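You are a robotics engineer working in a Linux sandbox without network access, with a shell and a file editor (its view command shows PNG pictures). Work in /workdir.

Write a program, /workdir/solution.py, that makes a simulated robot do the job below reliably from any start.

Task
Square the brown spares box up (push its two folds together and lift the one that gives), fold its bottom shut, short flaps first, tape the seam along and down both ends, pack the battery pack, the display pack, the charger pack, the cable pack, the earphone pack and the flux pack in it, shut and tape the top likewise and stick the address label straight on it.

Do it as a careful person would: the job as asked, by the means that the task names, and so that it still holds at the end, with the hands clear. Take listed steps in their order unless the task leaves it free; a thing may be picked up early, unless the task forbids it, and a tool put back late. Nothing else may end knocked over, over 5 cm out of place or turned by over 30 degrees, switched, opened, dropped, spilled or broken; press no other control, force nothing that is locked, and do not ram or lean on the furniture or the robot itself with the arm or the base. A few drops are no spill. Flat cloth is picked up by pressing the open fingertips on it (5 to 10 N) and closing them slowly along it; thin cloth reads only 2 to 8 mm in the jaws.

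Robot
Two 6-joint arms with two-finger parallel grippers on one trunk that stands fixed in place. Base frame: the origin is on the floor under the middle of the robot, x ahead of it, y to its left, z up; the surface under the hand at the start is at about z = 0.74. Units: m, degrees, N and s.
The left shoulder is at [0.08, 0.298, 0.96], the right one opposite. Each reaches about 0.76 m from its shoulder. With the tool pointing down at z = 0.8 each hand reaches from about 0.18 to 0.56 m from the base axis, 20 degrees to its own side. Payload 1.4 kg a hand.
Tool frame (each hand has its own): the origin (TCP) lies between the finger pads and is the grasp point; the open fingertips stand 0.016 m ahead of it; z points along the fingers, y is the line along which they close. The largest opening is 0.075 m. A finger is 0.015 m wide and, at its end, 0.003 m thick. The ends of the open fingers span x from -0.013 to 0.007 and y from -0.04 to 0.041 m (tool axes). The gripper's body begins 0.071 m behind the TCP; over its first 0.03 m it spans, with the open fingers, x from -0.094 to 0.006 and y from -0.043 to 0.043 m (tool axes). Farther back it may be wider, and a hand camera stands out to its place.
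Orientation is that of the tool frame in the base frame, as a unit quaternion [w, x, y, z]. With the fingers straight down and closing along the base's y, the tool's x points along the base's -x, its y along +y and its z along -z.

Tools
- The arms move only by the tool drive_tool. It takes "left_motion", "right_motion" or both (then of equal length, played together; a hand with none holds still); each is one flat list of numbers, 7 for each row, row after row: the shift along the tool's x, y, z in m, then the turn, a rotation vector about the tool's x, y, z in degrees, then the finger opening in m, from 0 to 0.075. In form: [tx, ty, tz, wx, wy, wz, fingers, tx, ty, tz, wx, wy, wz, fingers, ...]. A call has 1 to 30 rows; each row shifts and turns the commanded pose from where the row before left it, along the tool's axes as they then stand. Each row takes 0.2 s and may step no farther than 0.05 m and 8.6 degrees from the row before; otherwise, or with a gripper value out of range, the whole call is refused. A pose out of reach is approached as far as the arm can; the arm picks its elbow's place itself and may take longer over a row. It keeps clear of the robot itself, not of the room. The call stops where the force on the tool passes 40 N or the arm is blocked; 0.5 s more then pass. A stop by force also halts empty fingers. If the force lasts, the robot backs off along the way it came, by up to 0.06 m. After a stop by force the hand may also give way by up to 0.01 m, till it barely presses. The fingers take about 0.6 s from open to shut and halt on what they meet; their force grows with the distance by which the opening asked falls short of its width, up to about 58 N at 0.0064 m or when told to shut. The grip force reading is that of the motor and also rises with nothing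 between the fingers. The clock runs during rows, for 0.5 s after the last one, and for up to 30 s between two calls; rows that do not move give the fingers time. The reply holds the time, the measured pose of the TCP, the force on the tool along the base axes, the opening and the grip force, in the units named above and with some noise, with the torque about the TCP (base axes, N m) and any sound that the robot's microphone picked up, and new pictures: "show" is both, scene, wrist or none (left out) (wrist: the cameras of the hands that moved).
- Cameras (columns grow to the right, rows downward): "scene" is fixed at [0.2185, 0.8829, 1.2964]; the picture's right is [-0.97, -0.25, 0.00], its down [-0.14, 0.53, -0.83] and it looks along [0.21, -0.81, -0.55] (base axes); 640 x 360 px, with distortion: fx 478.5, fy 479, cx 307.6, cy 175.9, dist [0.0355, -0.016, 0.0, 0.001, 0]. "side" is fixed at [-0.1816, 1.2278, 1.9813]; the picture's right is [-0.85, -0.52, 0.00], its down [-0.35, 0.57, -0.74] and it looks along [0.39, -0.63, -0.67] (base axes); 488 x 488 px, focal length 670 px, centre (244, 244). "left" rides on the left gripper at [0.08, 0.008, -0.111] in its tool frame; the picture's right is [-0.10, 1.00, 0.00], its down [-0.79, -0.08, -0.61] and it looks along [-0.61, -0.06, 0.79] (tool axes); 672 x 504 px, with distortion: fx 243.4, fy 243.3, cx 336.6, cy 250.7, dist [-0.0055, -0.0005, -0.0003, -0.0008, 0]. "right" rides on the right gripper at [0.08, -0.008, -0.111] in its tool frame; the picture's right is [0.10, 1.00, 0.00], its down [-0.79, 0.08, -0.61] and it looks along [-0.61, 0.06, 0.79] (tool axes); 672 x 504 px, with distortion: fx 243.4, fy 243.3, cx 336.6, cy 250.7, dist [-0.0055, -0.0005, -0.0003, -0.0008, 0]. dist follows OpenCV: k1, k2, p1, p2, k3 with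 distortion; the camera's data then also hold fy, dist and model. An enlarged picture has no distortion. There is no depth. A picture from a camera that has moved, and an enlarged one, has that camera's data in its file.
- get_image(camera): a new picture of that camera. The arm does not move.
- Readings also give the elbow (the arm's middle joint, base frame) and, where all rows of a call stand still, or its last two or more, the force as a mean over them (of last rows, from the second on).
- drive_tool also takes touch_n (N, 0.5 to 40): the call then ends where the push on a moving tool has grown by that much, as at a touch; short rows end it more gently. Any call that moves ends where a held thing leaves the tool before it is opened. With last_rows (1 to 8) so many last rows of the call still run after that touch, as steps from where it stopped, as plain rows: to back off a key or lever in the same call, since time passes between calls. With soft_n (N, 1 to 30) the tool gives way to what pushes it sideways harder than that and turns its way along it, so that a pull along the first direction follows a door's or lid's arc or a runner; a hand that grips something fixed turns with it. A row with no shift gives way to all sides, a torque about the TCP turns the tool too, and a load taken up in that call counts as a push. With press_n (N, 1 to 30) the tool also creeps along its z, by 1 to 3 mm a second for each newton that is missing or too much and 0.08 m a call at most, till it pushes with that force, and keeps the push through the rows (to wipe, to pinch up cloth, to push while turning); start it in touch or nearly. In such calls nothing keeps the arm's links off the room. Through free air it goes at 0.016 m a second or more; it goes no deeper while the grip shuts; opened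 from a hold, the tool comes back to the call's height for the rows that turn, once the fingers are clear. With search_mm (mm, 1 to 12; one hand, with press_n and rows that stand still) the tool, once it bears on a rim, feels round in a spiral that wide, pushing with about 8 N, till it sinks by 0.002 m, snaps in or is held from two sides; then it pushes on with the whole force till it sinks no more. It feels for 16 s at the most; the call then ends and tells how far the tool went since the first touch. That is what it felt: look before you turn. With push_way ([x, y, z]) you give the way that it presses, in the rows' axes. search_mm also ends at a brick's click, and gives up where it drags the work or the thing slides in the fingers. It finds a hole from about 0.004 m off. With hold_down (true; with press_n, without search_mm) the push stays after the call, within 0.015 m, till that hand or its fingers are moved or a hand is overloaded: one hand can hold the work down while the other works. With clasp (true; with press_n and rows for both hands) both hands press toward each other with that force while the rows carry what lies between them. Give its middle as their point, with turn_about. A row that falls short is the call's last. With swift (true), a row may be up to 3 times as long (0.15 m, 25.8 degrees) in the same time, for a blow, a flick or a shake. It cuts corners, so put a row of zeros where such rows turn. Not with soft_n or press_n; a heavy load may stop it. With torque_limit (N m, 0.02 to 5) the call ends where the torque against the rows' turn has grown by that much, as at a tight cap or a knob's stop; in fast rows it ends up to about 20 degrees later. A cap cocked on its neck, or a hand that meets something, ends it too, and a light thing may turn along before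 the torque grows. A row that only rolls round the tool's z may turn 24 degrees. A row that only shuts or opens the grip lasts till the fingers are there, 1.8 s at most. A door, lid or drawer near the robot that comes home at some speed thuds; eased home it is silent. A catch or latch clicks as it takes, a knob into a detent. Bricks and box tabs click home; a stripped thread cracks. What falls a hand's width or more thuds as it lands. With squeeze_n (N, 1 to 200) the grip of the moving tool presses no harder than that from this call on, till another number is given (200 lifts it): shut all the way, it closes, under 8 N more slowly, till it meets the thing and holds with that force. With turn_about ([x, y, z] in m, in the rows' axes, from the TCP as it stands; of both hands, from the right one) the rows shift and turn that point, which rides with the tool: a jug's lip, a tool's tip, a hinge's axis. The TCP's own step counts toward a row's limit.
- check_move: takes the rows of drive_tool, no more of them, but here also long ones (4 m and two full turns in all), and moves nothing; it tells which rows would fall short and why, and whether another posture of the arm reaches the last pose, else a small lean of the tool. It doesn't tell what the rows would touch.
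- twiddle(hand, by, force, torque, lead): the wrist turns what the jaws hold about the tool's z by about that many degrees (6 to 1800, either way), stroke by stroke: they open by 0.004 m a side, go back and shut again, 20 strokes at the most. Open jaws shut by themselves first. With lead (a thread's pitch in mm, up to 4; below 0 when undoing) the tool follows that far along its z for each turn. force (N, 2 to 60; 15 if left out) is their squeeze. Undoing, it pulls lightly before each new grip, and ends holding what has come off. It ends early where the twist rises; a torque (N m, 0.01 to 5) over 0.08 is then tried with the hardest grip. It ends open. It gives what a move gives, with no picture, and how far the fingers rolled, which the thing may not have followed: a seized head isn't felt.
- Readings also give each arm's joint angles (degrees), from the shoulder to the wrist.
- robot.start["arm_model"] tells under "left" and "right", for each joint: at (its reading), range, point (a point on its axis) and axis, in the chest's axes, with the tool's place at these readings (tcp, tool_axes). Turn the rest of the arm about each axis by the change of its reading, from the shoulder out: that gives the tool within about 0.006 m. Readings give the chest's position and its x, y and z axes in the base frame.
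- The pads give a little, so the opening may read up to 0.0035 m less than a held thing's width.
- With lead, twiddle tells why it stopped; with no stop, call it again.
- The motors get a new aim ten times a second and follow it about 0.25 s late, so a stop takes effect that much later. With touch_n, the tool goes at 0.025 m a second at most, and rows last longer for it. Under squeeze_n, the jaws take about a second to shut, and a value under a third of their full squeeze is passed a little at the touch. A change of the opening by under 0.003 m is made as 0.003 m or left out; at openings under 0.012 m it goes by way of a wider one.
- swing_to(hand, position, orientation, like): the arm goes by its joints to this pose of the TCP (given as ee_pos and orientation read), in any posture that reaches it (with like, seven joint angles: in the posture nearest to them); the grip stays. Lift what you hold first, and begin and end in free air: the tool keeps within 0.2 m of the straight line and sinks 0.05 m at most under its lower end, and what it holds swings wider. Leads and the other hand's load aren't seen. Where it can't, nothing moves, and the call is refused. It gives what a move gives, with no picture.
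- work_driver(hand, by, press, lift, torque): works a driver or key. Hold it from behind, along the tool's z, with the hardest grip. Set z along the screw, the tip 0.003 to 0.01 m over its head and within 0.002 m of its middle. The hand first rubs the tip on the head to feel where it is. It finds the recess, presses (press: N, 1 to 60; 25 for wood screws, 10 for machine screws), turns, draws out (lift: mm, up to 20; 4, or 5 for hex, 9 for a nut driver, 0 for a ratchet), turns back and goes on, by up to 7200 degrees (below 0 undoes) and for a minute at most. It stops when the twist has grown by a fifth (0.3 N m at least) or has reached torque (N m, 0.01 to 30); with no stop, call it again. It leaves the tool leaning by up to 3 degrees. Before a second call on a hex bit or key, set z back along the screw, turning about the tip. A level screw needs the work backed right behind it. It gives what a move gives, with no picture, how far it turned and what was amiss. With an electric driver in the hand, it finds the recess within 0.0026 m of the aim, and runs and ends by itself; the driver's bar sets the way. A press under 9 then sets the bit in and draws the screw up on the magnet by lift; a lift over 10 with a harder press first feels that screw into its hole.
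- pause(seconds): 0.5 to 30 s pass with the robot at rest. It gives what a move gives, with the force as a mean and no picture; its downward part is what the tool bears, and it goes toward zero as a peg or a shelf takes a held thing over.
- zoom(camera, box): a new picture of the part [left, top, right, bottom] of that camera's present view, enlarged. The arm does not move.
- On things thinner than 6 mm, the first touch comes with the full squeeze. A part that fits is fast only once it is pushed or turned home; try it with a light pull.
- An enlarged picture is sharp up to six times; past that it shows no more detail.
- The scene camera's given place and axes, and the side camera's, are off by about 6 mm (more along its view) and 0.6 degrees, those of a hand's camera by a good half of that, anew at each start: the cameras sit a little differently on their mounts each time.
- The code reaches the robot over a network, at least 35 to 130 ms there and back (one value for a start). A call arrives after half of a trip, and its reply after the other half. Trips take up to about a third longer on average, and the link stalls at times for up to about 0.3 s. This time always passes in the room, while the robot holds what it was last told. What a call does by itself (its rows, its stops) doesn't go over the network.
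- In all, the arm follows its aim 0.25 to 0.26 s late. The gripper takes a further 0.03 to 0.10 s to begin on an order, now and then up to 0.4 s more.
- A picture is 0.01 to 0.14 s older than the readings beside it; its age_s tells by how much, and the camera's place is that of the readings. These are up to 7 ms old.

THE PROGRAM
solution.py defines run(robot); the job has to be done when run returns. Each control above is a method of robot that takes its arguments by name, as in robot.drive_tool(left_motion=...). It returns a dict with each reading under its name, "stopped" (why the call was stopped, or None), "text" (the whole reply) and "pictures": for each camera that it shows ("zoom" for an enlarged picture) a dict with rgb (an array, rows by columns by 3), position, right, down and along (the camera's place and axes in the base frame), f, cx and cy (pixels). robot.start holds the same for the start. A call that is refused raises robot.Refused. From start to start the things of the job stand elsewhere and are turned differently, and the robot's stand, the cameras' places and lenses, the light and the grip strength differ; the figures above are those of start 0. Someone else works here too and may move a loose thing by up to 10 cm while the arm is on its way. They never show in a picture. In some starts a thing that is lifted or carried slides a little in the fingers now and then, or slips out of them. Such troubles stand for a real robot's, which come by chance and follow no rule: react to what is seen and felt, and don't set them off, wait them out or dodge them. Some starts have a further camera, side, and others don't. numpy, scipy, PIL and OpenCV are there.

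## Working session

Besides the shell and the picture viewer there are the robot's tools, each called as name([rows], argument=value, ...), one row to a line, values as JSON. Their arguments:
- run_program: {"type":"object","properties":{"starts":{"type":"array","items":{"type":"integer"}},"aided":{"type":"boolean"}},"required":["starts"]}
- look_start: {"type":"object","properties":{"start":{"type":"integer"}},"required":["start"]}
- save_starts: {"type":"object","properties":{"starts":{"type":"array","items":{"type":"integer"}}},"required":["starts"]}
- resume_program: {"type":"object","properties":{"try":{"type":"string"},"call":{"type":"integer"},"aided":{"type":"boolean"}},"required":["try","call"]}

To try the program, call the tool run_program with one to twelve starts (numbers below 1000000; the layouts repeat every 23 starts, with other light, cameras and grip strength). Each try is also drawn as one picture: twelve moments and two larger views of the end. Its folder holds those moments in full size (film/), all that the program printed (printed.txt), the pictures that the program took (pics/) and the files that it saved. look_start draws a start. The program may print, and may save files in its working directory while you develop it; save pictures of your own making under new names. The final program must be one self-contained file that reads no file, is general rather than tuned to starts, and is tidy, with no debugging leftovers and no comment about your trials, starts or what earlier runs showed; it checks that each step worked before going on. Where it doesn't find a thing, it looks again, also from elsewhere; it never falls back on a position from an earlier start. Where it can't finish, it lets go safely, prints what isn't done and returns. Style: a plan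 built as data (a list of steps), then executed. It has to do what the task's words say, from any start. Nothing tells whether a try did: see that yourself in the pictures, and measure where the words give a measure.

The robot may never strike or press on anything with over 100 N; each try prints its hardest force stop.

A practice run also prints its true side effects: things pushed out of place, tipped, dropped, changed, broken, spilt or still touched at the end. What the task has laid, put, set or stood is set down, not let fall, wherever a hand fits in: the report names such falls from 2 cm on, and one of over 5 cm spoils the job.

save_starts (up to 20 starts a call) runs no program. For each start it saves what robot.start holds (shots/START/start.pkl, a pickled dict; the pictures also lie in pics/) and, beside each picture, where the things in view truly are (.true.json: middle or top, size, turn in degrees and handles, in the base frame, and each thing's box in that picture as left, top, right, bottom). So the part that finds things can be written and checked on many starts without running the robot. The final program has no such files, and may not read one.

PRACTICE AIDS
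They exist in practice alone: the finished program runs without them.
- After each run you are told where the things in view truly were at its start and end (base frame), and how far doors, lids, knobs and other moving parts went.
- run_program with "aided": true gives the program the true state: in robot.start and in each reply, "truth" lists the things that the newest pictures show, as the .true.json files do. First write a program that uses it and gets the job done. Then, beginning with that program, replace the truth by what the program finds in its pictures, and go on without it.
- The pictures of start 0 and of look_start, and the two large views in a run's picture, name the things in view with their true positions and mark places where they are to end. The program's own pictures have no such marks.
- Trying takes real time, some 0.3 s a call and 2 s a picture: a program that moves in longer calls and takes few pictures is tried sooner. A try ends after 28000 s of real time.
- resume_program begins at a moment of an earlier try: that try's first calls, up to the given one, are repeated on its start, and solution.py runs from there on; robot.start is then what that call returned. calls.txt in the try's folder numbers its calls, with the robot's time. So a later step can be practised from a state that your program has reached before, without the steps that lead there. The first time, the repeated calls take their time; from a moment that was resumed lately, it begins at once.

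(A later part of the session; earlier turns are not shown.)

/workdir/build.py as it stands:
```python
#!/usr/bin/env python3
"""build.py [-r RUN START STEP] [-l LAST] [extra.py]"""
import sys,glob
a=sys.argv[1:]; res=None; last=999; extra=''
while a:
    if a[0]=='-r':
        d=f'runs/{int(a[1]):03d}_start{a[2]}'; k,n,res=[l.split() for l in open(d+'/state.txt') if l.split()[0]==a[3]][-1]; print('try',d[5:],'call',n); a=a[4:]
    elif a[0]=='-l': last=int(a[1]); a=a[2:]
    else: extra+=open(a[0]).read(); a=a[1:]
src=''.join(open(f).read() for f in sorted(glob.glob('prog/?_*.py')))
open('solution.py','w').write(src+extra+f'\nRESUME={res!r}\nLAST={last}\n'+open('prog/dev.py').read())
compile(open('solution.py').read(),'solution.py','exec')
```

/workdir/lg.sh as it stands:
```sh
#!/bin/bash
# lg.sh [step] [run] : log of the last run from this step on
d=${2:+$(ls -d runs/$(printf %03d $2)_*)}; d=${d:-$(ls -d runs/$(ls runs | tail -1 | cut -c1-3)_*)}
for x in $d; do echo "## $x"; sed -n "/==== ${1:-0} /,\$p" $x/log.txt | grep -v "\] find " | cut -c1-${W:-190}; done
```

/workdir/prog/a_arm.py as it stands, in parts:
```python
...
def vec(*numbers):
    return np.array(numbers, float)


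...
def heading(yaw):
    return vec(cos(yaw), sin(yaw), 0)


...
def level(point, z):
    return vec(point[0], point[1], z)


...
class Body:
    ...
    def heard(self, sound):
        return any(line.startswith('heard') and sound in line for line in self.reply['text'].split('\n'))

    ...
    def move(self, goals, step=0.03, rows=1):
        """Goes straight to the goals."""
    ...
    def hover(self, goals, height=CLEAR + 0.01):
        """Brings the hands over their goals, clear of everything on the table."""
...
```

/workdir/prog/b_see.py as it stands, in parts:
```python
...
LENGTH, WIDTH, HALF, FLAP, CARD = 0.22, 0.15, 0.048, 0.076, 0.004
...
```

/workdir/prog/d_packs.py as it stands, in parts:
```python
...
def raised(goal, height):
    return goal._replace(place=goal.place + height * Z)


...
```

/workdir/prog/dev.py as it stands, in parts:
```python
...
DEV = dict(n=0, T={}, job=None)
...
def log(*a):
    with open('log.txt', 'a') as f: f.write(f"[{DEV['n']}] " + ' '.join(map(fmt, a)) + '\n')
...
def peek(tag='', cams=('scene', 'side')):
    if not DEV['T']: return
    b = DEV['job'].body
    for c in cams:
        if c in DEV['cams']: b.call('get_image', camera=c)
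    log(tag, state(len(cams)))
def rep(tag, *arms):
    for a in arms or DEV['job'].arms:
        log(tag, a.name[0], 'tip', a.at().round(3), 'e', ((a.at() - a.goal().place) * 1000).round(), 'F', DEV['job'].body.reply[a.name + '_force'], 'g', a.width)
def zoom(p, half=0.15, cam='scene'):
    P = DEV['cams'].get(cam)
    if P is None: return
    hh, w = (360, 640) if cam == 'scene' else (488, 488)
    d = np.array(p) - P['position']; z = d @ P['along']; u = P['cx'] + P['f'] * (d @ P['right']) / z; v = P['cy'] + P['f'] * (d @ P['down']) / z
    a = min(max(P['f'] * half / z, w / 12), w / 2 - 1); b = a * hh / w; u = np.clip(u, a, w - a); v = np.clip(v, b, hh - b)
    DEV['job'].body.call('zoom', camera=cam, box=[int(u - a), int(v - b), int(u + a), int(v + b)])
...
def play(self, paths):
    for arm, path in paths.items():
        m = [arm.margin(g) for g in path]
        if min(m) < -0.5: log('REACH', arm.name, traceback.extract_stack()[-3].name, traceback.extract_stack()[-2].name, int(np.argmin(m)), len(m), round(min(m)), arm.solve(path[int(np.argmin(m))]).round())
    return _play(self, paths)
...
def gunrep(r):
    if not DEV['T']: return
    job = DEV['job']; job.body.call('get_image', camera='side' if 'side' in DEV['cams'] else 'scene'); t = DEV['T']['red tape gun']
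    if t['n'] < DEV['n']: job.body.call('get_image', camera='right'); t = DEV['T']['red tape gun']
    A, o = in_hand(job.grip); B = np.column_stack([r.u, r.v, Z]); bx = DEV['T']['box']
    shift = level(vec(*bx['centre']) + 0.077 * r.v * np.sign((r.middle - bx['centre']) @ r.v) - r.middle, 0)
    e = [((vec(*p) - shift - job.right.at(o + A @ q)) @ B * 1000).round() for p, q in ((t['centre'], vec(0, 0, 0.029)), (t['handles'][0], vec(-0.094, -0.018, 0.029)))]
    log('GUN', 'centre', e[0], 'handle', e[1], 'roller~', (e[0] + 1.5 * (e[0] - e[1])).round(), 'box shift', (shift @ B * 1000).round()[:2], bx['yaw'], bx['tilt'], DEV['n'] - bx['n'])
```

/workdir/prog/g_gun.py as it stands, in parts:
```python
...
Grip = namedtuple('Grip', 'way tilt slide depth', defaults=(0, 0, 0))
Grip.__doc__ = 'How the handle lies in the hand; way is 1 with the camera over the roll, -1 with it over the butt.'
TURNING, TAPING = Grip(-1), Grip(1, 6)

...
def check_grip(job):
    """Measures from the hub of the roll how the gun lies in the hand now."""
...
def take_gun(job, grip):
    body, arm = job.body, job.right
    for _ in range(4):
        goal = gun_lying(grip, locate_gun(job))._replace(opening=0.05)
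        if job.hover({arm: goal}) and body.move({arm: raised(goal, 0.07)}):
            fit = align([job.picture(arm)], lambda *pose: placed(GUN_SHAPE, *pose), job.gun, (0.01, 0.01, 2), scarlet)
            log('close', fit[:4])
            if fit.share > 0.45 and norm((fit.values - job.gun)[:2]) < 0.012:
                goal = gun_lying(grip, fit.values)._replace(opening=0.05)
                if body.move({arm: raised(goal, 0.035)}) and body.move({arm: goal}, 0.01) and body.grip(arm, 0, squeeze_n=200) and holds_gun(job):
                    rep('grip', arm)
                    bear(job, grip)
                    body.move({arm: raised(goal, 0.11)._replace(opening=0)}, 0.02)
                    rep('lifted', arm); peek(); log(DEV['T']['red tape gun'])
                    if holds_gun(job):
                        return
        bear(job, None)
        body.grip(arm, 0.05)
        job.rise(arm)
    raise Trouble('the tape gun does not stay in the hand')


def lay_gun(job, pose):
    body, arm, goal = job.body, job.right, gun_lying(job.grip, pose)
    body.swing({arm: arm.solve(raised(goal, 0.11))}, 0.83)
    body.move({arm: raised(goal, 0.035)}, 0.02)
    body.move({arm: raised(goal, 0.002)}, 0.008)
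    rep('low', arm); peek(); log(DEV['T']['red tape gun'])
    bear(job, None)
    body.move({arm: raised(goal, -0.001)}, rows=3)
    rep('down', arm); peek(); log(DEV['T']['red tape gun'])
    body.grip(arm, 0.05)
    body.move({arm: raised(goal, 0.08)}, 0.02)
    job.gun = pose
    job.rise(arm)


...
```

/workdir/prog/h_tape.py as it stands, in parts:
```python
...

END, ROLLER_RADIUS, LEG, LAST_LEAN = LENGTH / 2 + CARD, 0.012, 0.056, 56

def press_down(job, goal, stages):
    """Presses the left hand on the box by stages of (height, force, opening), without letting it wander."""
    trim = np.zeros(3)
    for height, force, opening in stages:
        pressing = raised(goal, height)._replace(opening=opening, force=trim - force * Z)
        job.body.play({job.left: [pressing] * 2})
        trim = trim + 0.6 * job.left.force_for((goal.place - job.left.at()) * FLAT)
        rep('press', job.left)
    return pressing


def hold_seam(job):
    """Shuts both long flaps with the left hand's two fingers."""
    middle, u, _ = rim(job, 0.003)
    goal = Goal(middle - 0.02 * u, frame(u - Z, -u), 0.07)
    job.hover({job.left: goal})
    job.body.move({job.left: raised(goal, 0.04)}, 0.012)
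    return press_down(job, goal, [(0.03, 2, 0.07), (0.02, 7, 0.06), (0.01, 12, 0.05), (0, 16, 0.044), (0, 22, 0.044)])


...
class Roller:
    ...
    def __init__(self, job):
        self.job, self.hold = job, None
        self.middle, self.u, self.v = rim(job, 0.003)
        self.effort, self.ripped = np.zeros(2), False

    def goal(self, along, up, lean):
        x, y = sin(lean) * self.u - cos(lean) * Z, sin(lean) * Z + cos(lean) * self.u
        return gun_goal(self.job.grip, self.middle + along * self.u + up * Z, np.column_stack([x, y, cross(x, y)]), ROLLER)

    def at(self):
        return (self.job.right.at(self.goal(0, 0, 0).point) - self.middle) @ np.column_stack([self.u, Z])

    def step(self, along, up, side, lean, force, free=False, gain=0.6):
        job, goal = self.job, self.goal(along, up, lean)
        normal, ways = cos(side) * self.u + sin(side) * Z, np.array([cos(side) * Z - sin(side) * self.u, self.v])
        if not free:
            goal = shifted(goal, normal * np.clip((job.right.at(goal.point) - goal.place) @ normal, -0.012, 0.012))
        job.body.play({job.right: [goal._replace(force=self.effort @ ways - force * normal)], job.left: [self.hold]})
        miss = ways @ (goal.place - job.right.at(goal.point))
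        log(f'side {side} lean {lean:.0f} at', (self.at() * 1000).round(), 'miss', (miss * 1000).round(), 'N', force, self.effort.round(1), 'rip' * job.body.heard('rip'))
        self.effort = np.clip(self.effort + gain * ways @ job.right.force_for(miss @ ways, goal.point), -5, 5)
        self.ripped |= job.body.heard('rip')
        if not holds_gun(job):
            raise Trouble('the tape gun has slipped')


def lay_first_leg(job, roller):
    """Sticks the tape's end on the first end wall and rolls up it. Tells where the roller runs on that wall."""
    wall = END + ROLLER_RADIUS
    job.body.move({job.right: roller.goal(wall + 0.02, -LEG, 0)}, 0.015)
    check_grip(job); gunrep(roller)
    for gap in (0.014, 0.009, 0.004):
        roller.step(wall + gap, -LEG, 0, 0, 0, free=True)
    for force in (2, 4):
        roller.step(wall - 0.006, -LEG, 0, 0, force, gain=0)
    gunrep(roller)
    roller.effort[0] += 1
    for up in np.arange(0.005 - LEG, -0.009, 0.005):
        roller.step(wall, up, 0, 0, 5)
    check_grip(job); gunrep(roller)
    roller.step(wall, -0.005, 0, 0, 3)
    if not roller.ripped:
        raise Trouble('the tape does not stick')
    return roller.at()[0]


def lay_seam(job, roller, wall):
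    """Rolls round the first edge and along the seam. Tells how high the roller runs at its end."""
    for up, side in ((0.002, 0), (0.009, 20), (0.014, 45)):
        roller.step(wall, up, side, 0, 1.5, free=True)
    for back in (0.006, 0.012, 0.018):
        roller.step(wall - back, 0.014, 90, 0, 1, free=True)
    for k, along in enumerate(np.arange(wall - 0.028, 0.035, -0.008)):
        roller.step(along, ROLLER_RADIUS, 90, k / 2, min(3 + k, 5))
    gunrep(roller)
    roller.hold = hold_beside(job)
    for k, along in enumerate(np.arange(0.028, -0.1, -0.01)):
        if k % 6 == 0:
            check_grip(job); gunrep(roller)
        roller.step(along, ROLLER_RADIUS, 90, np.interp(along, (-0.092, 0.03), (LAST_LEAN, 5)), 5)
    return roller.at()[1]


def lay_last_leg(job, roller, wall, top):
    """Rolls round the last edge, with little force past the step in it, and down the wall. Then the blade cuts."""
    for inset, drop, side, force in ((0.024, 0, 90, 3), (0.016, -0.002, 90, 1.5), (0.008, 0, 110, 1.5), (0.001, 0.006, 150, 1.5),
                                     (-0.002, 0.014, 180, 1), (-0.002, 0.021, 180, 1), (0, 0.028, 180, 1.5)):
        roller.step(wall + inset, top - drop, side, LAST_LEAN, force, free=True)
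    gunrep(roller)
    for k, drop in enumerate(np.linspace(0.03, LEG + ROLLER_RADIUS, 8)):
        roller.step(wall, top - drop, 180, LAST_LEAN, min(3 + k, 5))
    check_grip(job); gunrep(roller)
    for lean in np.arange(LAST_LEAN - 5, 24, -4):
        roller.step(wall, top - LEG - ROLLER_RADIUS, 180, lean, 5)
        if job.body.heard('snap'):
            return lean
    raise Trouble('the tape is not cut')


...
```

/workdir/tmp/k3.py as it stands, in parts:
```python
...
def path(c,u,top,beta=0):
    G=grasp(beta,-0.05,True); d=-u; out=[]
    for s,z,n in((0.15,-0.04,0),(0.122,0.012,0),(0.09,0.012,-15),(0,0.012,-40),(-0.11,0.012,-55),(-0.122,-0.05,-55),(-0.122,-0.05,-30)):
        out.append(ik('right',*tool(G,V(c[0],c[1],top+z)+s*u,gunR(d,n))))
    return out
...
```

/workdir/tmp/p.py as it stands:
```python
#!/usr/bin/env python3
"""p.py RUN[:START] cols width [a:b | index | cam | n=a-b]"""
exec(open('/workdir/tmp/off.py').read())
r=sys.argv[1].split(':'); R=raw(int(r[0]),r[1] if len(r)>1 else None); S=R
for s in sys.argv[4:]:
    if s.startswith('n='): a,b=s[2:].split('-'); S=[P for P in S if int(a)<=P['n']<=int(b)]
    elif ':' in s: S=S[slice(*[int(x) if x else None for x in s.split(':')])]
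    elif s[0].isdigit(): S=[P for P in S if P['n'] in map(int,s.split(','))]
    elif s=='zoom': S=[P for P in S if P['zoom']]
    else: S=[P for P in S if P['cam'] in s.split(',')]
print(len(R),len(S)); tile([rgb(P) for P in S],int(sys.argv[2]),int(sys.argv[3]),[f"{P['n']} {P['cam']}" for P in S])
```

```bash
cd /workdir && ./lg.sh 6 | grep -v "\] flap "
```

```text
## runs/070_start22
[276] ==== 6 lay the tape gun ready  clock 429.6
[280] gun [0.4738 -0.3501 2.176] (0.483 -0.349 0.769) 2
[280] berth [0.472 -0.352 50]
[284] gun [0.474 -0.3485 2.55] (0.483 -0.349 0.769) 2
[287] close ([0.4757 -0.3494 2.011] [0.001912 0.001837 0.392] 0.7667 69)
[290] grip r tip [0.425 -0.368 0.754] e [-2 3 10] F (-1.4 1.3 7.4) g 0.0219
[291] lifted r tip [0.427 -0.37 0.851] e [1 0 -3] F (0.8 0.1 -6.2) g 0.0219
[293]  T: c=[0.4153 0.01854 0.864] front=[0.339, 0.008, 0.864] yaw=-80.0 tilt=90 th=[87.8] LB=94
[293] {'name': 'red tape gun', 'centre': [0.486, -0.351, 0.863], 'size': [0.307, 0.125, 0.058], 'yaw': 1.0, 'tilt': 1, 'foot_top_z': [0.83, 0.897], 'handles': [[0.393, -0.37, 0.866]], 'n': 2
[296] low r tip [0.456 -0.401 0.755] e [1 1 9] F (1.4 -0.9 2.8) g 0.0219
[298]  T: c=[0.4153 0.01854 0.864] front=[0.339, 0.008, 0.864] yaw=-80.0 tilt=90 th=[87.8] LB=94
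[298] {'name': 'red tape gun', 'centre': [0.486, -0.35, 0.769], 'size': [0.307, 0.125, 0.058], 'yaw': 49.0, 'tilt': 1, 'foot_top_z': [0.739, 0.799], 'handles': [[0.437, -0.432, 0.769]], 'n':
[299] down r tip [0.456 -0.403 0.755] e [1 -1 12] F (0.7 0.1 6.9) g 0.0219
[301]  T: c=[0.4153 0.01854 0.864] front=[0.339, 0.008, 0.864] yaw=-80.0 tilt=90 th=[87.8] LB=94
[301] {'name': 'red tape gun', 'centre': [0.486, -0.35, 0.769], 'size': [0.307, 0.125, 0.058], 'yaw': 49.0, 'tilt': 1, 'foot_top_z': [0.739, 0.799], 'handles': [[0.437, -0.432, 0.769]], 'n':
[304] done T: c=[0.4153 0.01854 0.864] front=[0.339, 0.008, 0.864] yaw=-80.0 tilt=90 th=[87.8] LB=94 cpu 1.041
[304] ==== 7 turn the box for taping  clock 464.5
[309] shoved l tip [0.359 0.049 0.872] e [2 1 0] F (-6.2 6.5 -0.1) g 0
[309] shoved r tip [0.552 -0.068 0.868] e [-1 1 -4] F (3.7 -2.6 0.2) g 0
[311]  T: c=[0.4625 -0.01368 0.864] front=[0.42, -0.078, 0.864] yaw=-31.0 tilt=90 th=[87.5] LB=94 RB=93
[320] standing [0.4546 -0.01372 -31.46 87.36] 0.7852 413 T: c=[0.4636 -0.01443 0.864] front=[0.42, -0.078, 0.864] yaw=-32.0 tilt=90 th=[87.5] LB=94 RB=93
[320] done T: c=[0.4636 -0.01443 0.864] front=[0.42, -0.078, 0.864] yaw=-32.0 tilt=90 th=[87.5] LB=94 RB=93 cpu 0.7457
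[320] ==== 8 fold the long bottom flaps  clock 488.9
[338]  T: c=[0.4659 -0.009346 0.864] front=[0.424, -0.074, 0.864] yaw=-31.0 tilt=90 th=[88.0] FB=90 KT=4 LB=94 RB=93
[358]  T: c=[0.4612 -0.0166 0.864] front=[0.419, -0.081, 0.864] yaw=-32.0 tilt=90 th=[88.7] FB=51 FT=2 KB=90 LB=94 RB=93
[367] standing [0.4529 -0.0257 -30.95 87.67] 0.8345 373 T: c=[0.4606 -0.02675 0.864] front=[0.418, -0.091, 0.864] yaw=-31.0 tilt=90 th=[87.4] FB=51 KB=52 LB=94 RB=93
[367] done T: c=[0.4606 -0.02675 0.864] front=[0.418, -0.091, 0.864] yaw=-31.0 tilt=90 th=[87.4] FB=51 FT=2 KB=52 LB=94 RB=93 cpu 0.8247
[367] ==== 9 tape the bottom  clock 543.5
[372] gun [0.4748 -0.3461 47.93] (0.484 -0.346 0.769) 48
[375] close ([0.4728 -0.3476 47.72] [0.002396 0.002051 0.337] 0.9394 93)
[378] grip r tip [0.455 -0.397 0.745] e [0 -1 0] F (-0.4 0.3 2.6) g 0.0219
[379] lifted r tip [0.456 -0.394 0.852] e [2 2 -2] F (0.4 0.2 -5.8) g 0.0219
[381]  T: c=[0.4606 -0.02675 0.864] front=[0.418, -0.091, 0.864] yaw=-31.0 tilt=90 th=[87.4] FB=51 KB=52 LB=94 RB=93
[381] {'name': 'red tape gun', 'centre': [0.482, -0.344, 0.875], 'size': [0.307, 0.125, 0.058], 'yaw': 48.0, 'tilt': 1, 'foot_top_z': [0.845, 0.906], 'handles': [[0.432, -0.425, 0.875]], 'n'
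[382] grip ([7.597 0.001618 -0.0002427 0.0009188] [1.79 0.002441 0.001877 0.001482] 0.8167 49) 0.0219
[387] press l tip [0.435 -0.016 0.944] e [-0 -0 -1] F (-1.2 0.2 2.8) g 0.0702
[388] press l tip [0.434 -0.01 0.927] e [-2 5 -8] F (-0.4 -0.5 7.2) g 0.0602
[389] press l tip [0.432 -0.011 0.919] e [-3 4 -6] F (0.6 -0.4 10.4) g 0.05
[390] press l tip [0.43 -0.011 0.91] e [-5 4 -5] F (-3.4 3.4 19.5) g 0.0448
[391] press l tip [0.428 -0.01 0.902] e [-8 5 -13] F (-3.5 2.7 21.8) g 0.0448
[393] grip ([6.868 0.002277 -0.0002848 4.859e-05] [1.704 0.002444 0.001836 0.001316] 1 62) 0.0219
[394] GUN centre [-40 7 -6] handle [-39 9 -7] roller~ [-42 4 -4] box shift [47 -3] -21 90 0
[395] side 0 lean 0 at [153 -62] miss [6 0] N 0 [0 0] 
[396] side 0 lean 0 at [153 -55] miss [-1 -1] N 0 [0.8 -0.5] 
[397] side 0 lean 0 at [152 -54] miss [-2 -0] N 0 [0.7 -0.6] 
[398] side 0 lean 0 at [151 -53] miss [-3 -0] N 2 [0.4 -0.4] 
[399] side 0 lean 0 at [149 -54] miss [-2 -1] N 4 [0.4 -0.4] 
[400] GUN centre [-36 6 -6] handle [-35 8 -6] roller~ [-38 3 -6] box shift [47 -3] -21 90 0
[401] side 0 lean 0 at [147 -40] miss [-11 -6] N 5 [1.4 -0.4] rip
[402] side 0 lean 0 at [147 -37] miss [-9 -6] N 5 [0.5 -0.5] 
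[403] side 0 lean 0 at [147 -36] miss [-5 -4] N 5 [-0.1 -0.8] rip
[404] side 0 lean 0 at [146 -31] miss [-5 -3] N 5 [-0.4 -1.1] 
[405] side 0 lean 0 at [146 -28] miss [-3 -2] N 5 [-0.7 -1.4] 
[406] side 0 lean 0 at [146 -27] miss [1 -1] N 5 [-0.9 -1.6] 
[407] side 0 lean 0 at [146 -25] miss [4 -0] N 5 [-0.6 -1.9] 
[408] side 0 lean 0 at [146 -19] miss [3 -0] N 5 [-0 -2.4] 
[409] side 0 lean 0 at [146 -16] miss [5 -0] N 5 [0.3 -2.7] 
[410] grip ([7.388 0.002121 -0.0003712 0.0008241] [1.717 0.002435 0.001831 0.001342] 0.9516 59) 0.0219
[411] GUN centre [-34 7 -6] handle [-35 9 -6] roller~ [-32 4 -6] box shift [46 -4] -21 90 0
[412] side 0 lean 0 at [148 -6] miss [1 -1] N 3 [0.9 -3.2] 
[413] side 0 lean 0 at [142 14] miss [-12 5] N 1.5 [1.1 -3.5] 
[414] side 20 lean 0 at [135 15] miss [-10 3] N 1.5 [-0.7 -1.6] 
[415] side 45 lean 0 at [152 5] miss [10 5] N 1.5 [-2 -0.4] 
[416] side 90 lean 0 at [156 1] miss [15 4] N 1 [-1.4 0.1] 
[417] side 90 lean 0 at [150 6] miss [14 -1] N 1 [-0.8 0.9] 
[418] side 90 lean 0 at [144 12] miss [14 -4] N 1 [-0.2 0.7] 
[419] side 90 lean 0 at [143 10] miss [24 -3] N 3 [0.4 0.1] 
[420] side 90 lean 0 at [143 9] miss [31 -2] N 4 [1.3 -0.4] rip
[421] side 90 lean 1 at [141 8] miss [37 -1] N 5 [2.6 -0.4] 
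[422] side 90 lean 2 at [136 8] miss [41 -2] N 5 [4.1 -0.5] 
[423] side 90 lean 2 at [44 14] miss [-43 -2] N 5 [5 -0.6] rip
[424] side 90 lean 2 at [21 14] miss [-59 8] N 5 [3.1 -1.2] 
[425] side 90 lean 3 at [49 14] miss [-23 1] N 5 [0.7 0.2] rip
[426] side 90 lean 4 at [58 15] miss [-6 -1] N 5 [-0.3 0.3] 
[427] side 90 lean 4 at [61 15] miss [5 -1] N 5 [-0.6 0] 
[428] side 90 lean 4 at [58 15] miss [10 -2] N 5 [-0.4 -0.2] 
[429] side 90 lean 5 at [46 15] miss [7 1] N 5 [0.1 -0.6] 
[430] GUN centre [-39 9 -4] handle [-38 11 -4] roller~ [-40 6 -4] box shift [47 -5] -21 90 0
[435] press l tip [0.477 0.031 0.914] e [3 2 -1] F (-0.1 0.8 4.7) g 0
[436] press l tip [0.476 0.03 0.913] e [2 1 -2] F (0.3 0.5 7.4) g 0
[437] press l tip [0.476 0.032 0.909] e [1 3 -6] F (2.2 -0.9 15.5) g 0
[438] grip ([7.291 0.001721 -0.0004057 6.919e-05] [1.719 0.002295 0.001844 0.001348] 0.9355 58) 0.0219
[439] GUN centre [-39 8 -4] handle [-38 10 -3] roller~ [-40 5 -6] box shift [47 -3] -21 90 0
[440] side 90 lean 6 at [33 14] miss [5 -1] N 5 [0.4 -0.3] rip
[441] side 90 lean 10 at [14 14] miss [-4 -1] N 5 [0.6 -0.4] 
[442] side 90 lean 14 at [5 15] miss [-3 0] N 5 [0.4 -0.7] rip
[443] side 90 lean 18 at [-3 14] miss [-1 0] N 5 [0.3 -0.6] 
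[444] side 90 lean 23 at [-14 15] miss [-2 -0] N 5 [0.2 -0.4] 
[445] side 90 lean 27 at [-23 15] miss [-1 -1] N 5 [0.1 -0.4] rip
[446] grip ([7.092 0.00162 -0.0004519 0.0001316] [1.722 0.002313 0.001841 0.00135] 0.9355 58) 0.0219
[447] GUN centre [-37 9 -4] handle [-37 11 -5] roller~ [-37 6 -2] box shift [47 -3] -21 90 0
[448] side 90 lean 31 at [-31 14] miss [1 1] N 5 [0.1 -0.6] 
[449] side 90 lean 35 at [-40 14] miss [2 1] N 5 [0.1 -0.4] 
[450] side 90 lean 39 at [-51 14] miss [1 1] N 5 [0.2 -0.4] 
[451] side 90 lean 43 at [-63 13] miss [-1 0] N 5 [0.3 -0.4] 
[452] side 90 lean 48 at [-70 13] miss [2 0] N 5 [0.1 -0.1] 
[453] side 90 lean 52 at [-81 12] miss [1 1] N 5 [0.6 -0.6] 
[454] grip ([7.009 0.001698 -0.0005187 4.06e-06] [1.773 0.002247 0.001842 0.001454] 0.9839 61) 0.0219
[455] GUN centre [-34 10 -3] handle [-34 12 -4] roller~ [-34 7 -2] box shift [47 -3] -21 90 0
[456] side 90 lean 56 at [-91 12] miss [1 2] N 5 [0.7 -0.6] 
[457] side 90 lean 56 at [-84 13] miss [-3 -2] N 3 [0.6 -0.4] 
[458] side 90 lean 56 at [-88 14] miss [1 1] N 1.5 [0.3 -0.3] 
[459] side 110 lean 56 at [-91 13] miss [5 3] N 1.5 [0.2 -0.1] 
[460] side 150 lean 56 at [-93 13] miss [11 4] N 1.5 [0.5 0] 
[461] side 180 lean 56 at [-104 12] miss [15 -8] N 1 [1.3 1.6] 
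[462] side 180 lean 56 at [-117 -6] miss [3 -10] N 1 [2.3 1.6] 
[463] side 180 lean 56 at [-112 -25] miss [-9 3] N 1.5 [0.9 -1.2] 
[464] GUN centre [-38 10 -5] handle [-38 12 -6] roller~ [-38 7 -4] box shift [47 -3] -21 90 0
[465] side 180 lean 56 at [-111 -28] miss [-10 9] N 3 [-0.1 -2] 
[466] side 180 lean 56 at [-110 -29] miss [-5 9] N 4 [-0.1 -0.8] 
[467] TEXT (heard: snap)
[467] side 180 lean 56 at [-111 -32] miss [-3 4] N 5 [0.6 1.1] 
[468] side 180 lean 56 at [-112 -35] miss [-0 -0] N 5 [0.9 2] 
[469] side 180 lean 56 at [-112 -38] miss [2 -1] N 5 [0.7 1.8] 
[470] side 180 lean 56 at [-113 -45] miss [1 -1] N 5 [0.8 1.7] 
[471] side 180 lean 56 at [-112 -50] miss [1 0] N 5 [0.7 1.4] 
[472] side 180 lean 56 at [-112 -55] miss [1 0] N 5 [0.9 1.6] 
[473] grip ([7.229 0.001777 -0.0005562 -0.0001471] [1.816 0.002253 0.001854 0.001491] 0.9839 61) 0.0219
[474] GUN centre [-39 11 -4] handle [-38 13 -3] roller~ [-40 8 -6] box shift [47 -3] -21 90 0
[475] side 180 lean 51 at [-111 -55] miss [1 -1] N 5 [1.2 1.9] 
[476] side 180 lean 47 at [-111 -55] miss [2 -1] N 5 [1.3 2] 
[477] side 180 lean 43 at [-111 -56] miss [0 -1] N 5 [1.5 2.2] 
[478] side 180 lean 39 at [-112 -55] miss [1 -1] N 5 [1.3 1.9] 
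[479] side 180 lean 35 at [-113 -54] miss [2 -1] N 5 [1.3 1.8] 
[480] side 180 lean 31 at [-115 -51] miss [5 -4] N 5 [1.7 2.1] 
[481] side 180 lean 27 at [-116 -47] miss [9 -7] N 5 [2 2] 
[481] TROUBLE the tape is not cut
[483]  T: c=[0.477 -0.04613 0.864] front=[0.452, -0.119, 0.864] yaw=-21.0 tilt=90 th=[92.1] FB=90 KB=90 LB=94 RB=93
```

```bash
cd /workdir && python3 tmp/p.py 70 4 400 n=378-483 side,scene
```

```text
48 13
```

View /workdir/tmp/m.png

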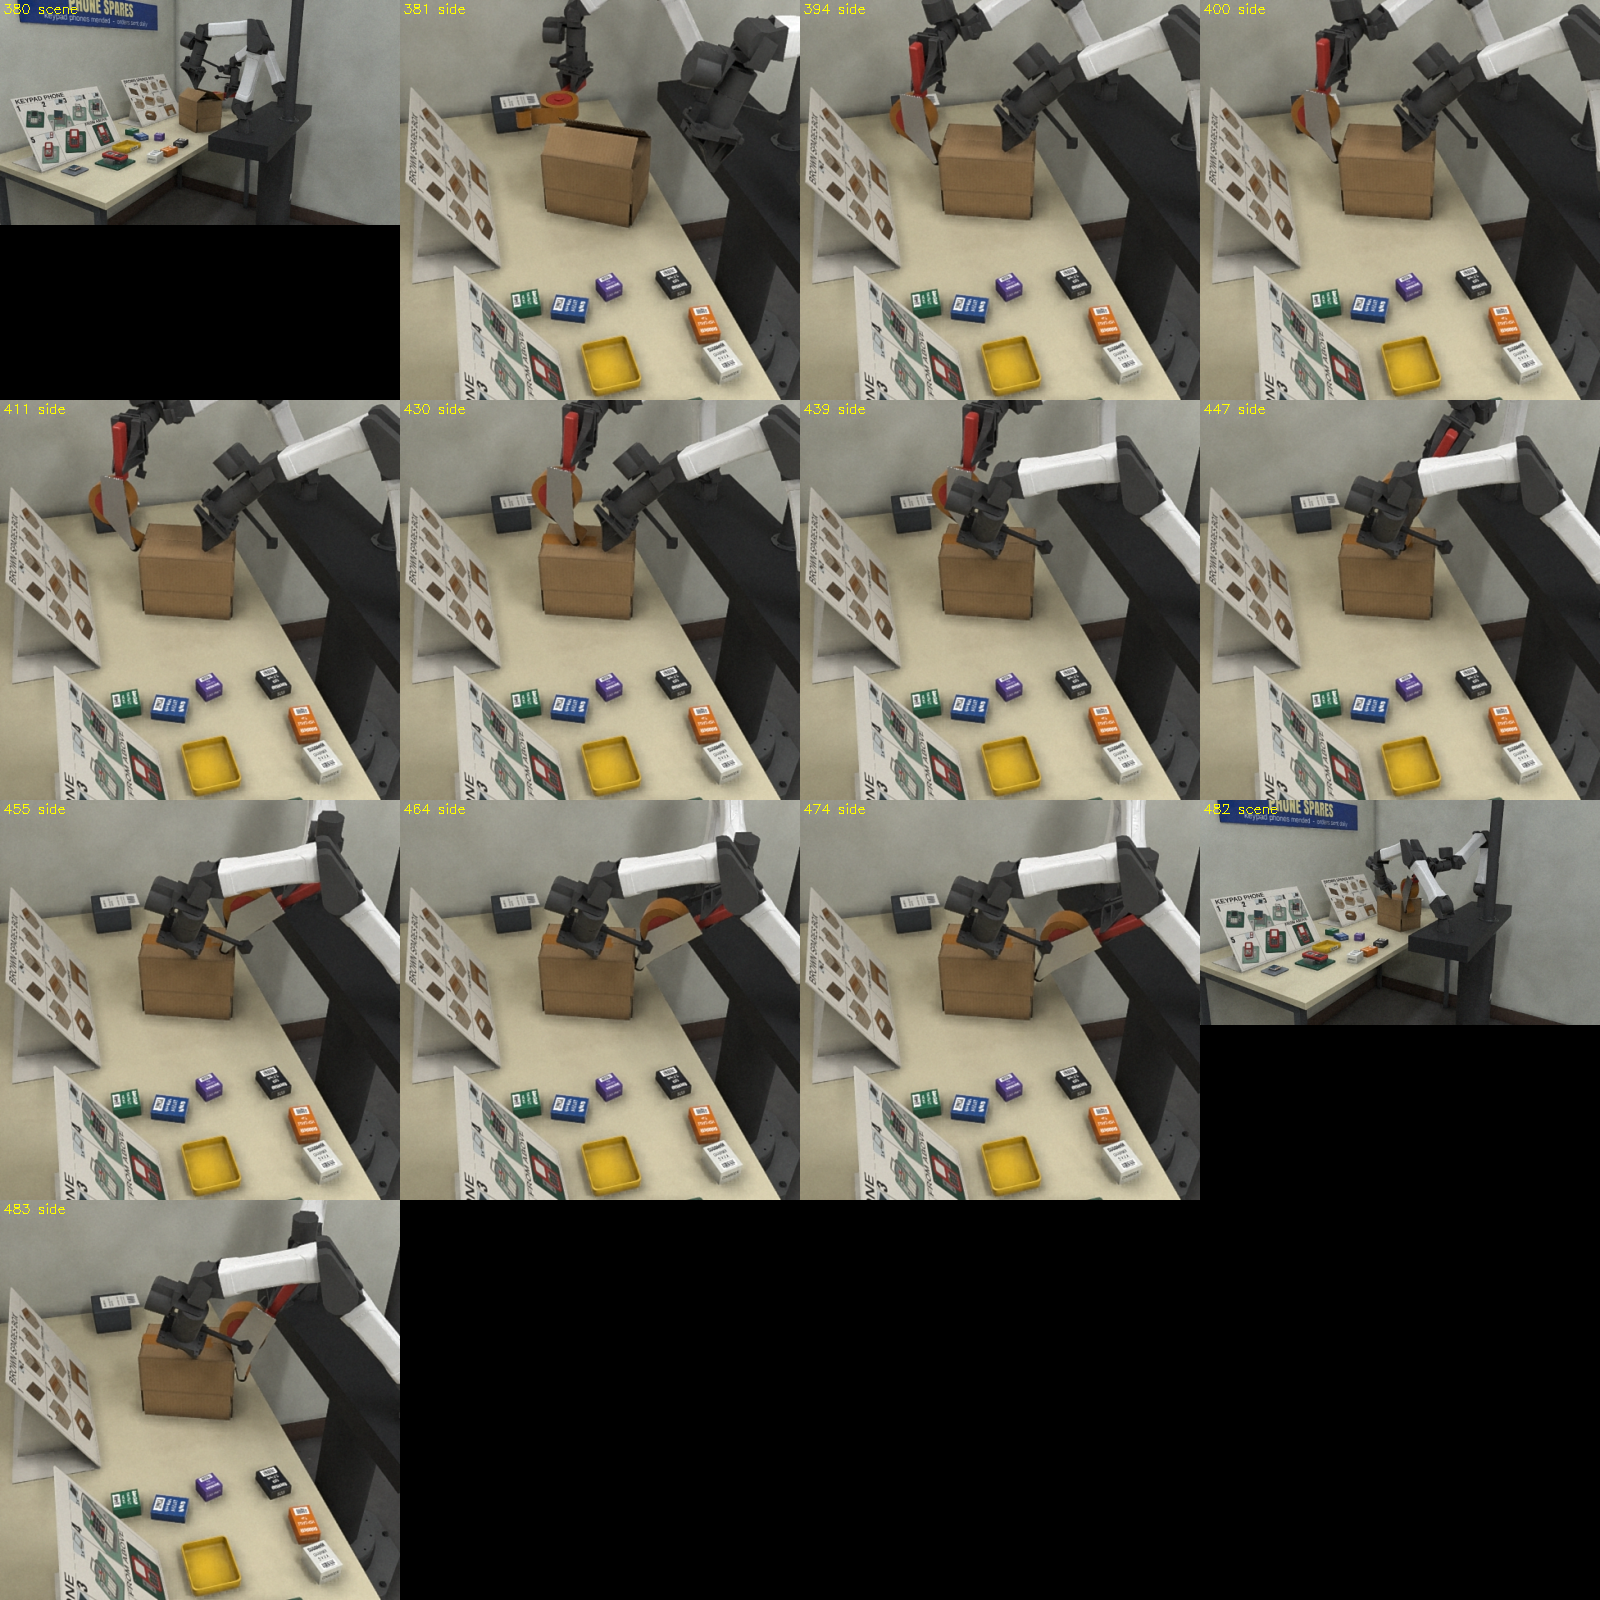

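```bash
cd /workdir && python3 - <<'E'
p='/workdir/prog/g_gun.py'; s=open(p).read()
s=s.replace("TURNING, TAPING = Grip(-1), Grip(1, 6)","TURNING, TAPING = Grip(-1, 0, -0.01, 0.005), Grip(1, 8)")
s=s.replace("peek(); log(DEV['T']['red tape gun'])","peek()").replace("    rep('low', arm); peek()\n","").replace("rep('down', arm); peek()","rep('down', arm)").replace("rep('lifted', arm); peek()","rep('lifted', arm)")
open(p,'w').write(s)
p='/workdir/prog/h_tape.py'; s=open(p).read()
s=s.replace("""    job.hover({job.left: goal})
    job.body.move({job.left: raised(goal, 0.04)}, 0.012)
""","""    peek('swung')
    job.hover({job.left: goal})
    peek('hover')
    job.body.move({job.left: raised(goal, 0.04)}, 0.012)
    peek('low')
""").replace("        rep('press', job.left)\n","        rep('press', job.left); peek()\n")
s=s.replace("END, ROLLER_RADIUS, LEG, LAST_LEAN = LENGTH / 2 + CARD, 0.012, 0.056, 56","END, ROLLER_RADIUS, LEG = LENGTH / 2 + CARD, 0.012, 0.056")
s=s.replace("""    roller.effort[0] += 1
""","")
s=s.replace("""    def step(self, along""","""    def glide(self, path, lean, pull):
        \"\"\"Takes the roller round an edge without touching it, against the pull of the tape alone.\"\"\"
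        force = pull @ np.array([self.u, Z]) + self.bias
        self.job.body.play({self.job.right: [self.goal(*place, lean)._replace(force=force) for place in path]})
        log('glide', (self.at() * 1000).round(), (np.array(path[-1]) * 1000).round(), 'rip' * self.job.body.heard('rip'))

    def step(self, along""")
s=s.replace("""    for force in (2, 4):
        roller.step(wall - 0.006""","""    roller.bias = roller.effort[0] * Z + roller.effort[1] * roller.v
    for force in (2, 4):
        roller.step(wall - 0.006""")
s=s.replace("""    roller.step(wall, -0.005, 0, 0, 3)
""","")
s=s.replace("""    for up, side in ((0.002, 0), (0.009, 20), (0.014, 45)):
        roller.step(wall, up, side, 0, 1.5, free=True)
    for back in (0.006, 0.012, 0.018):
        roller.step(wall - back, 0.014, 90, 0, 1, free=True)
    for k, along in enumerate(np.arange(wall - 0.028, 0.035, -0.008)):
        roller.step(along, ROLLER_RADIUS, 90, k / 2, min(3 + k, 5))
""","""    roller.glide([(wall, -0.01), (wall, -0.002), (wall, 0.006), (wall, 0.014), (wall - 0.002, 0.02)], 0, vec(0, 0.4))
    roller.glide([(wall - 0.009, 0.022), (wall - 0.017, 0.022), (wall - 0.025, 0.02), (wall - 0.031, 0.016)], 0, vec(-0.4, 0))
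    roller.effort[0] = 0.4
    for k, along in enumerate(np.arange(wall - 0.034, 0.035, -0.008)):
        roller.step(along, ROLLER_RADIUS, 90, k / 2, min(2 + 1.5 * k, 5))
""")
s=s.replace("np.interp(along, (-0.092, 0.03), (LAST_LEAN, 5))","np.interp(along, (-0.092, 0.03), (61, 5))")
s=s.replace("""    for inset, drop, side, force in ((0.024, 0, 90, 3), (0.016, -0.002, 90, 1.5), (0.008, 0, 110, 1.5), (0.001, 0.006, 150, 1.5),
                                     (-0.002, 0.014, 180, 1), (-0.002, 0.021, 180, 1), (0, 0.028, 180, 1.5)):
        roller.step(wall + inset, top - drop, side, LAST_LEAN, force, free=True)
    gunrep(roller)
    for k, drop in enumerate(np.linspace(0.03, LEG + ROLLER_RADIUS, 8)):
        roller.step(wall, top - drop, 180, LAST_LEAN, min(3 + k, 5))
    check_grip(job); gunrep(roller)
    for lean in np.arange(LAST_LEAN - 5, 24, -4):
""","""    roller.step(wall + 0.026, top, 90, 61, 3)
    roller.bias = roller.effort[1] * roller.v
    roller.glide([(wall + inset, top + 0.001) for inset in (0.022, 0.014, 0.006, -0.002, -0.007)], 61, vec(-roller.effort[0], 0))
    roller.glide([(wall - gap, top - drop) for gap, drop in ((0.008, 0.007), (0.008, 0.015), (0.006, 0.023), (0.003, 0.03))], 61, vec(0, -0.4))
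    gunrep(roller); zoom(roller.middle - 0.1 * roller.u, 0.1)
    roller.effort[0] = 0.4
    for k, drop in enumerate(np.linspace(0.032, LEG + ROLLER_RADIUS, 8)):
        roller.step(wall, top - drop, 180, np.interp(k, (3, 7), (61, 55)), min(2 + 1.5 * k, 5))
    check_grip(job); gunrep(roller)
    for lean in np.arange(50, 24, -4):
""")
s=s.replace("self.effort, self.ripped = np.zeros(2), False","self.effort, self.bias, self.ripped = np.zeros(2), np.zeros(3), False")
open(p,'w').write(s)
p='/workdir/prog/dev.py'; s=open(p).read()
s=s.replace("shift = level(vec(*bx['centre']) + 0.077 * r.v * np.sign((r.middle - bx['centre']) @ r.v) - r.middle, 0)","w = heading(bx['yaw'] + 90); shift = level(vec(*bx['centre']) + 0.077 * w * np.sign((r.middle - bx['centre']) @ w) - r.middle, 0)")
open(p,'w').write(s)
E
./build.py -r 70 22 9
```

```text
try 070_start22 call 367
```

resume_program(try="070_start22", call=367, aided=true)

```text
start 22: the program ran to its end; ended at 603 s after 60 calls; force stops 0; side effects: so carton back bottom is still touched; so carton front bottom is still touched; so gun is still touched; picture: runs/071_start22/film.png
truly, at the start (base frame, m): brown spares box middle [0.46, 0.005, 0.742], turned -90.0 degrees; battery pack middle [0.604, 0.322, 0.751], turned 67.0 degrees; brown spares box inside top [0.418, 0.005, 0.818], turned -90.0 degrees; display pack middle [0.375, 0.304, 0.752], turned 9.0 degrees; charger pack middle [0.541, 0.175, 0.758], turned -10.0 degrees; cable pack middle [0.619, 0.228, 0.754], turned -87.0 degrees; earphone pack middle [0.63, -0.141, 0.755], turned 52.0 degrees; flux pack middle [0.638, 0.062, 0.756], turned -4.0 degrees; address label middle [0.595, -0.497, 0.815], turned -90.0 degrees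; brown spares box back bottom flap middle [0.374, -0.145, 0.751], turned to 0.0 degrees (shut 90.0, open 0.0); brown spares box front bottom flap middle [0.374, 0.005, 0.742], turned to 0.0 degrees (shut 90.0, open 0.0); brown spares box back wall middle [0.46, -0.145, 0.751], turned to 178.0 degrees (shut 90.0, open 0.0); brown spares box left bottom flap middle [0.378, 0.04, 0.748], turned to 0.0 degrees (shut 90.0, open 0.0); brown spares box left wall middle [0.46, 0.04, 0.748], turned to 2.0 degrees (shut 90.0, open 0.0); brown spares box back top flap middle [0.546, -0.145, 0.751], turned to 0.0 degrees (shut 90.0, open 0.0); brown spares box front top flap middle [0.546, 0.005, 0.742], turned to 0.0 degrees (shut 90.0, open 0.0)
truly, at the end (base frame, m): brown spares box middle [0.452, -0.093, 0.864], turned -23.0 degrees; battery pack middle [0.604, 0.322, 0.751], turned 67.0 degrees; brown spares box inside top [0.482, -0.022, 0.906], turned -23.0 degrees; display pack middle [0.375, 0.304, 0.752], turned 9.0 degrees; charger pack middle [0.362, 0.522, 0.758], turned -170.0 degrees; cable pack middle [0.357, 0.429, 0.754], turned -5.0 degrees; earphone pack middle [0.69, 0.291, 0.755], turned 89.0 degrees; flux pack middle [0.513, 0.288, 0.756], turned 17.0 degrees; address label middle [0.595, -0.497, 0.815], turned -90.0 degrees; brown spares box left bottom flap middle [0.415, 0.007, 0.906], turned to 93.3 degrees (shut 90.0, open 0.0); brown spares box front bottom flap middle [0.467, -0.058, 0.912], turned to 90.5 degrees (shut 90.0, open 0.0); brown spares box back bottom flap middle [0.497, 0.014, 0.912], turned to 90.5 degrees (shut 90.0, open 0.0); red tape gun middle [0.628, -0.127, 1.039], turned -82.0 degrees; brown spares box left wall middle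 [0.38, 0.022, 0.864], turned to 90.1 degrees (shut 90.0, open 0.0); brown spares box back wall middle [0.512, 0.049, 0.864], turned to 89.9 degrees (shut 90.0, open 0.0); brown spares box right bottom flap middle [0.55, -0.051, 0.906], turned to 93.4 degrees (shut 90.0, open 0.0)
truly, parts that move: brown spares box back bottom flap turns from 90 (shut) to 0 (open) degrees: 0 at the start, -1.5 to 90.5 on the way, 90.5 at the end; brown spares box front bottom flap turns from 90 (shut) to 0 (open) degrees: 0 at the start, 0 to 90.5 on the way, 90.5 at the end; brown spares box back wall turns from 90 (shut) to 0 (open) degrees: 178 at the start, 89.4 to 178 on the way, 89.9 at the end; brown spares box left bottom flap turns from 90 (shut) to 0 (open) degrees: 0 at the start, 0 to 93.7 on the way, 93.3 at the end; brown spares box left wall turns from 90 (shut) to 0 (open) degrees: 2 at the start, 2 to 90.6 on the way, 90.1 at the end; brown spares box back top flap turns from 90 (shut) to 0 (open) degrees: 0 at the start, -1 to 4.3 on the way, 0.6 at the end; brown spares box front top flap turns from 90 (shut) to 0 (open) degrees: 0 at the start, -0.3 to 3.8 on the way, 2.1 at the end; brown spares box right bottom flap turns from 90 (shut) to 0 (open) degrees: 93.2 at the start, 92.9 to 93.4 on the way, 93.4 at the end
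TROUBLE the tape does not stick
```

```bash
cd /workdir && W=130 ./lg.sh 9 | grep -v "\] flap \|\] grip (" | sed 's/front=.*yaw/yaw/'
```

```text
## runs/071_start22
[367] ==== 9 tape the bottom  clock 543.5
[372] gun [0.4744 -0.3462 47.91] (0.484 -0.346 0.769) 48
[375] close ([0.4723 -0.3475 47.73] [0.002387 0.002058 0.337] 0.9388 92)
[378] grip r tip [0.455 -0.397 0.745] e [0 -2 1] F (0.5 0.9 2.3) g 0.0219
[379] lifted r tip [0.455 -0.394 0.853] e [1 2 -1] F (0 0.4 -6.5) g 0.0219
[384] swung T: c=[0.4826 -0.02133 0.864] yaw=-23.0 tilt=90 th=[89.6] FB=52 KB=52 LB=93 RB=93
[387] hover T: c=[0.4826 -0.02133 0.864] yaw=-23.0 tilt=90 th=[89.6] FB=52 KB=52 LB=93 RB=93
[390] low T: c=[0.4828 -0.02143 0.864] yaw=-23.0 tilt=90 th=[89.4] FB=52 KB=53 LB=93 RB=93
[391] press l tip [0.437 -0.012 0.945] e [1 3 -0] F (0.1 -0.1 3.1) g 0.0702
[393]  T: c=[0.4828 -0.02143 0.864] yaw=-23.0 tilt=90 th=[89.4] FB=53 KB=60 LB=93 RB=93
[394] press l tip [0.432 -0.017 0.928] e [-3 -2 -7] F (0.2 -0.3 6.9) g 0.0602
[396]  T: c=[0.4827 -0.02138 0.864] yaw=-23.0 tilt=90 th=[89.5] FB=70 KB=76 LB=93 RB=93
[397] press l tip [0.432 -0.013 0.919] e [-4 3 -6] F (0.9 -3.2 8.1) g 0.0502
[399]  T: c=[0.482 -0.02107 0.864] yaw=-23.0 tilt=90 th=[90.1] FB=83 KB=85 LB=93 RB=93
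[400] press l tip [0.429 -0.014 0.909] e [-7 1 -6] F (-3.4 2.4 20.3) g 0.044
[402]  T: c=[0.482 -0.02207 0.864] yaw=-23.0 tilt=90 th=[90.1] FB=90 KB=90 LB=93 RB=93
[403] press l tip [0.427 -0.012 0.906] e [-9 3 -9] F (-1.5 1.2 20.5) g 0.044
[405]  T: c=[0.4818 -0.02202 0.864] yaw=-23.0 tilt=90 th=[90.2] FB=90 KB=90 LB=93 RB=93
[408] GUN centre [-16 -15 -5] handle [-15 -12 -6] roller~ [-18 -20 -4] box shift [23 18] -23 90 0
[409] side 0 lean 0 at [147 -61] miss [5 0] N 0 [0 0] 
[410] side 0 lean 0 at [147 -56] miss [0 1] N 0 [0.6 -0.4] 
[411] side 0 lean 0 at [147 -55] miss [-1 0] N 0 [0.6 -0.3] 
[412] side 0 lean 0 at [145 -55] miss [-1 1] N 2 [0.4 -0.2] 
[413] side 0 lean 0 at [144 -56] miss [-0 1] N 4 [0.4 -0.2] 
[414] GUN centre [-12 -15 -6] handle [-12 -12 -7] roller~ [-12 -20 -4] box shift [23 18] -23 90 0
[415] side 0 lean 0 at [142 -47] miss [-4 -1] N 5 [0.4 -0.2] 
[416] side 0 lean 0 at [142 -44] miss [-2 -2] N 5 [0.1 -0.1] 
[417] side 0 lean 0 at [142 -38] miss [-3 -2] N 5 [0 -0.3] 
[418] side 0 lean 0 at [142 -36] miss [0 -2] N 5 [-0.2 -0.3] 
[419] side 0 lean 0 at [142 -31] miss [-0 -2] N 5 [-0 -0.6] 
[420] side 0 lean 0 at [142 -27] miss [1 -2] N 5 [0.1 -0.9] 
[421] side 0 lean 0 at [142 -19] miss [-2 -2] N 5 [0.4 -1.3] 
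[422] side 0 lean 0 at [142 -17] miss [1 -1] N 5 [0.2 -1.4] 
[423] side 0 lean 0 at [142 -12] miss [1 -1] N 5 [0.5 -1.8] 
[425] GUN centre [-12 -15 -5] handle [-12 -12 -6] roller~ [-12 -20 -4] box shift [23 18] -23 90 0
[425] TROUBLE the tape does not stick
[427]  T: c=[0.482 -0.02207 0.864] yaw=-23.0 tilt=90 th=[90.1] FB=90 KB=90 LB=93 RB=93
```

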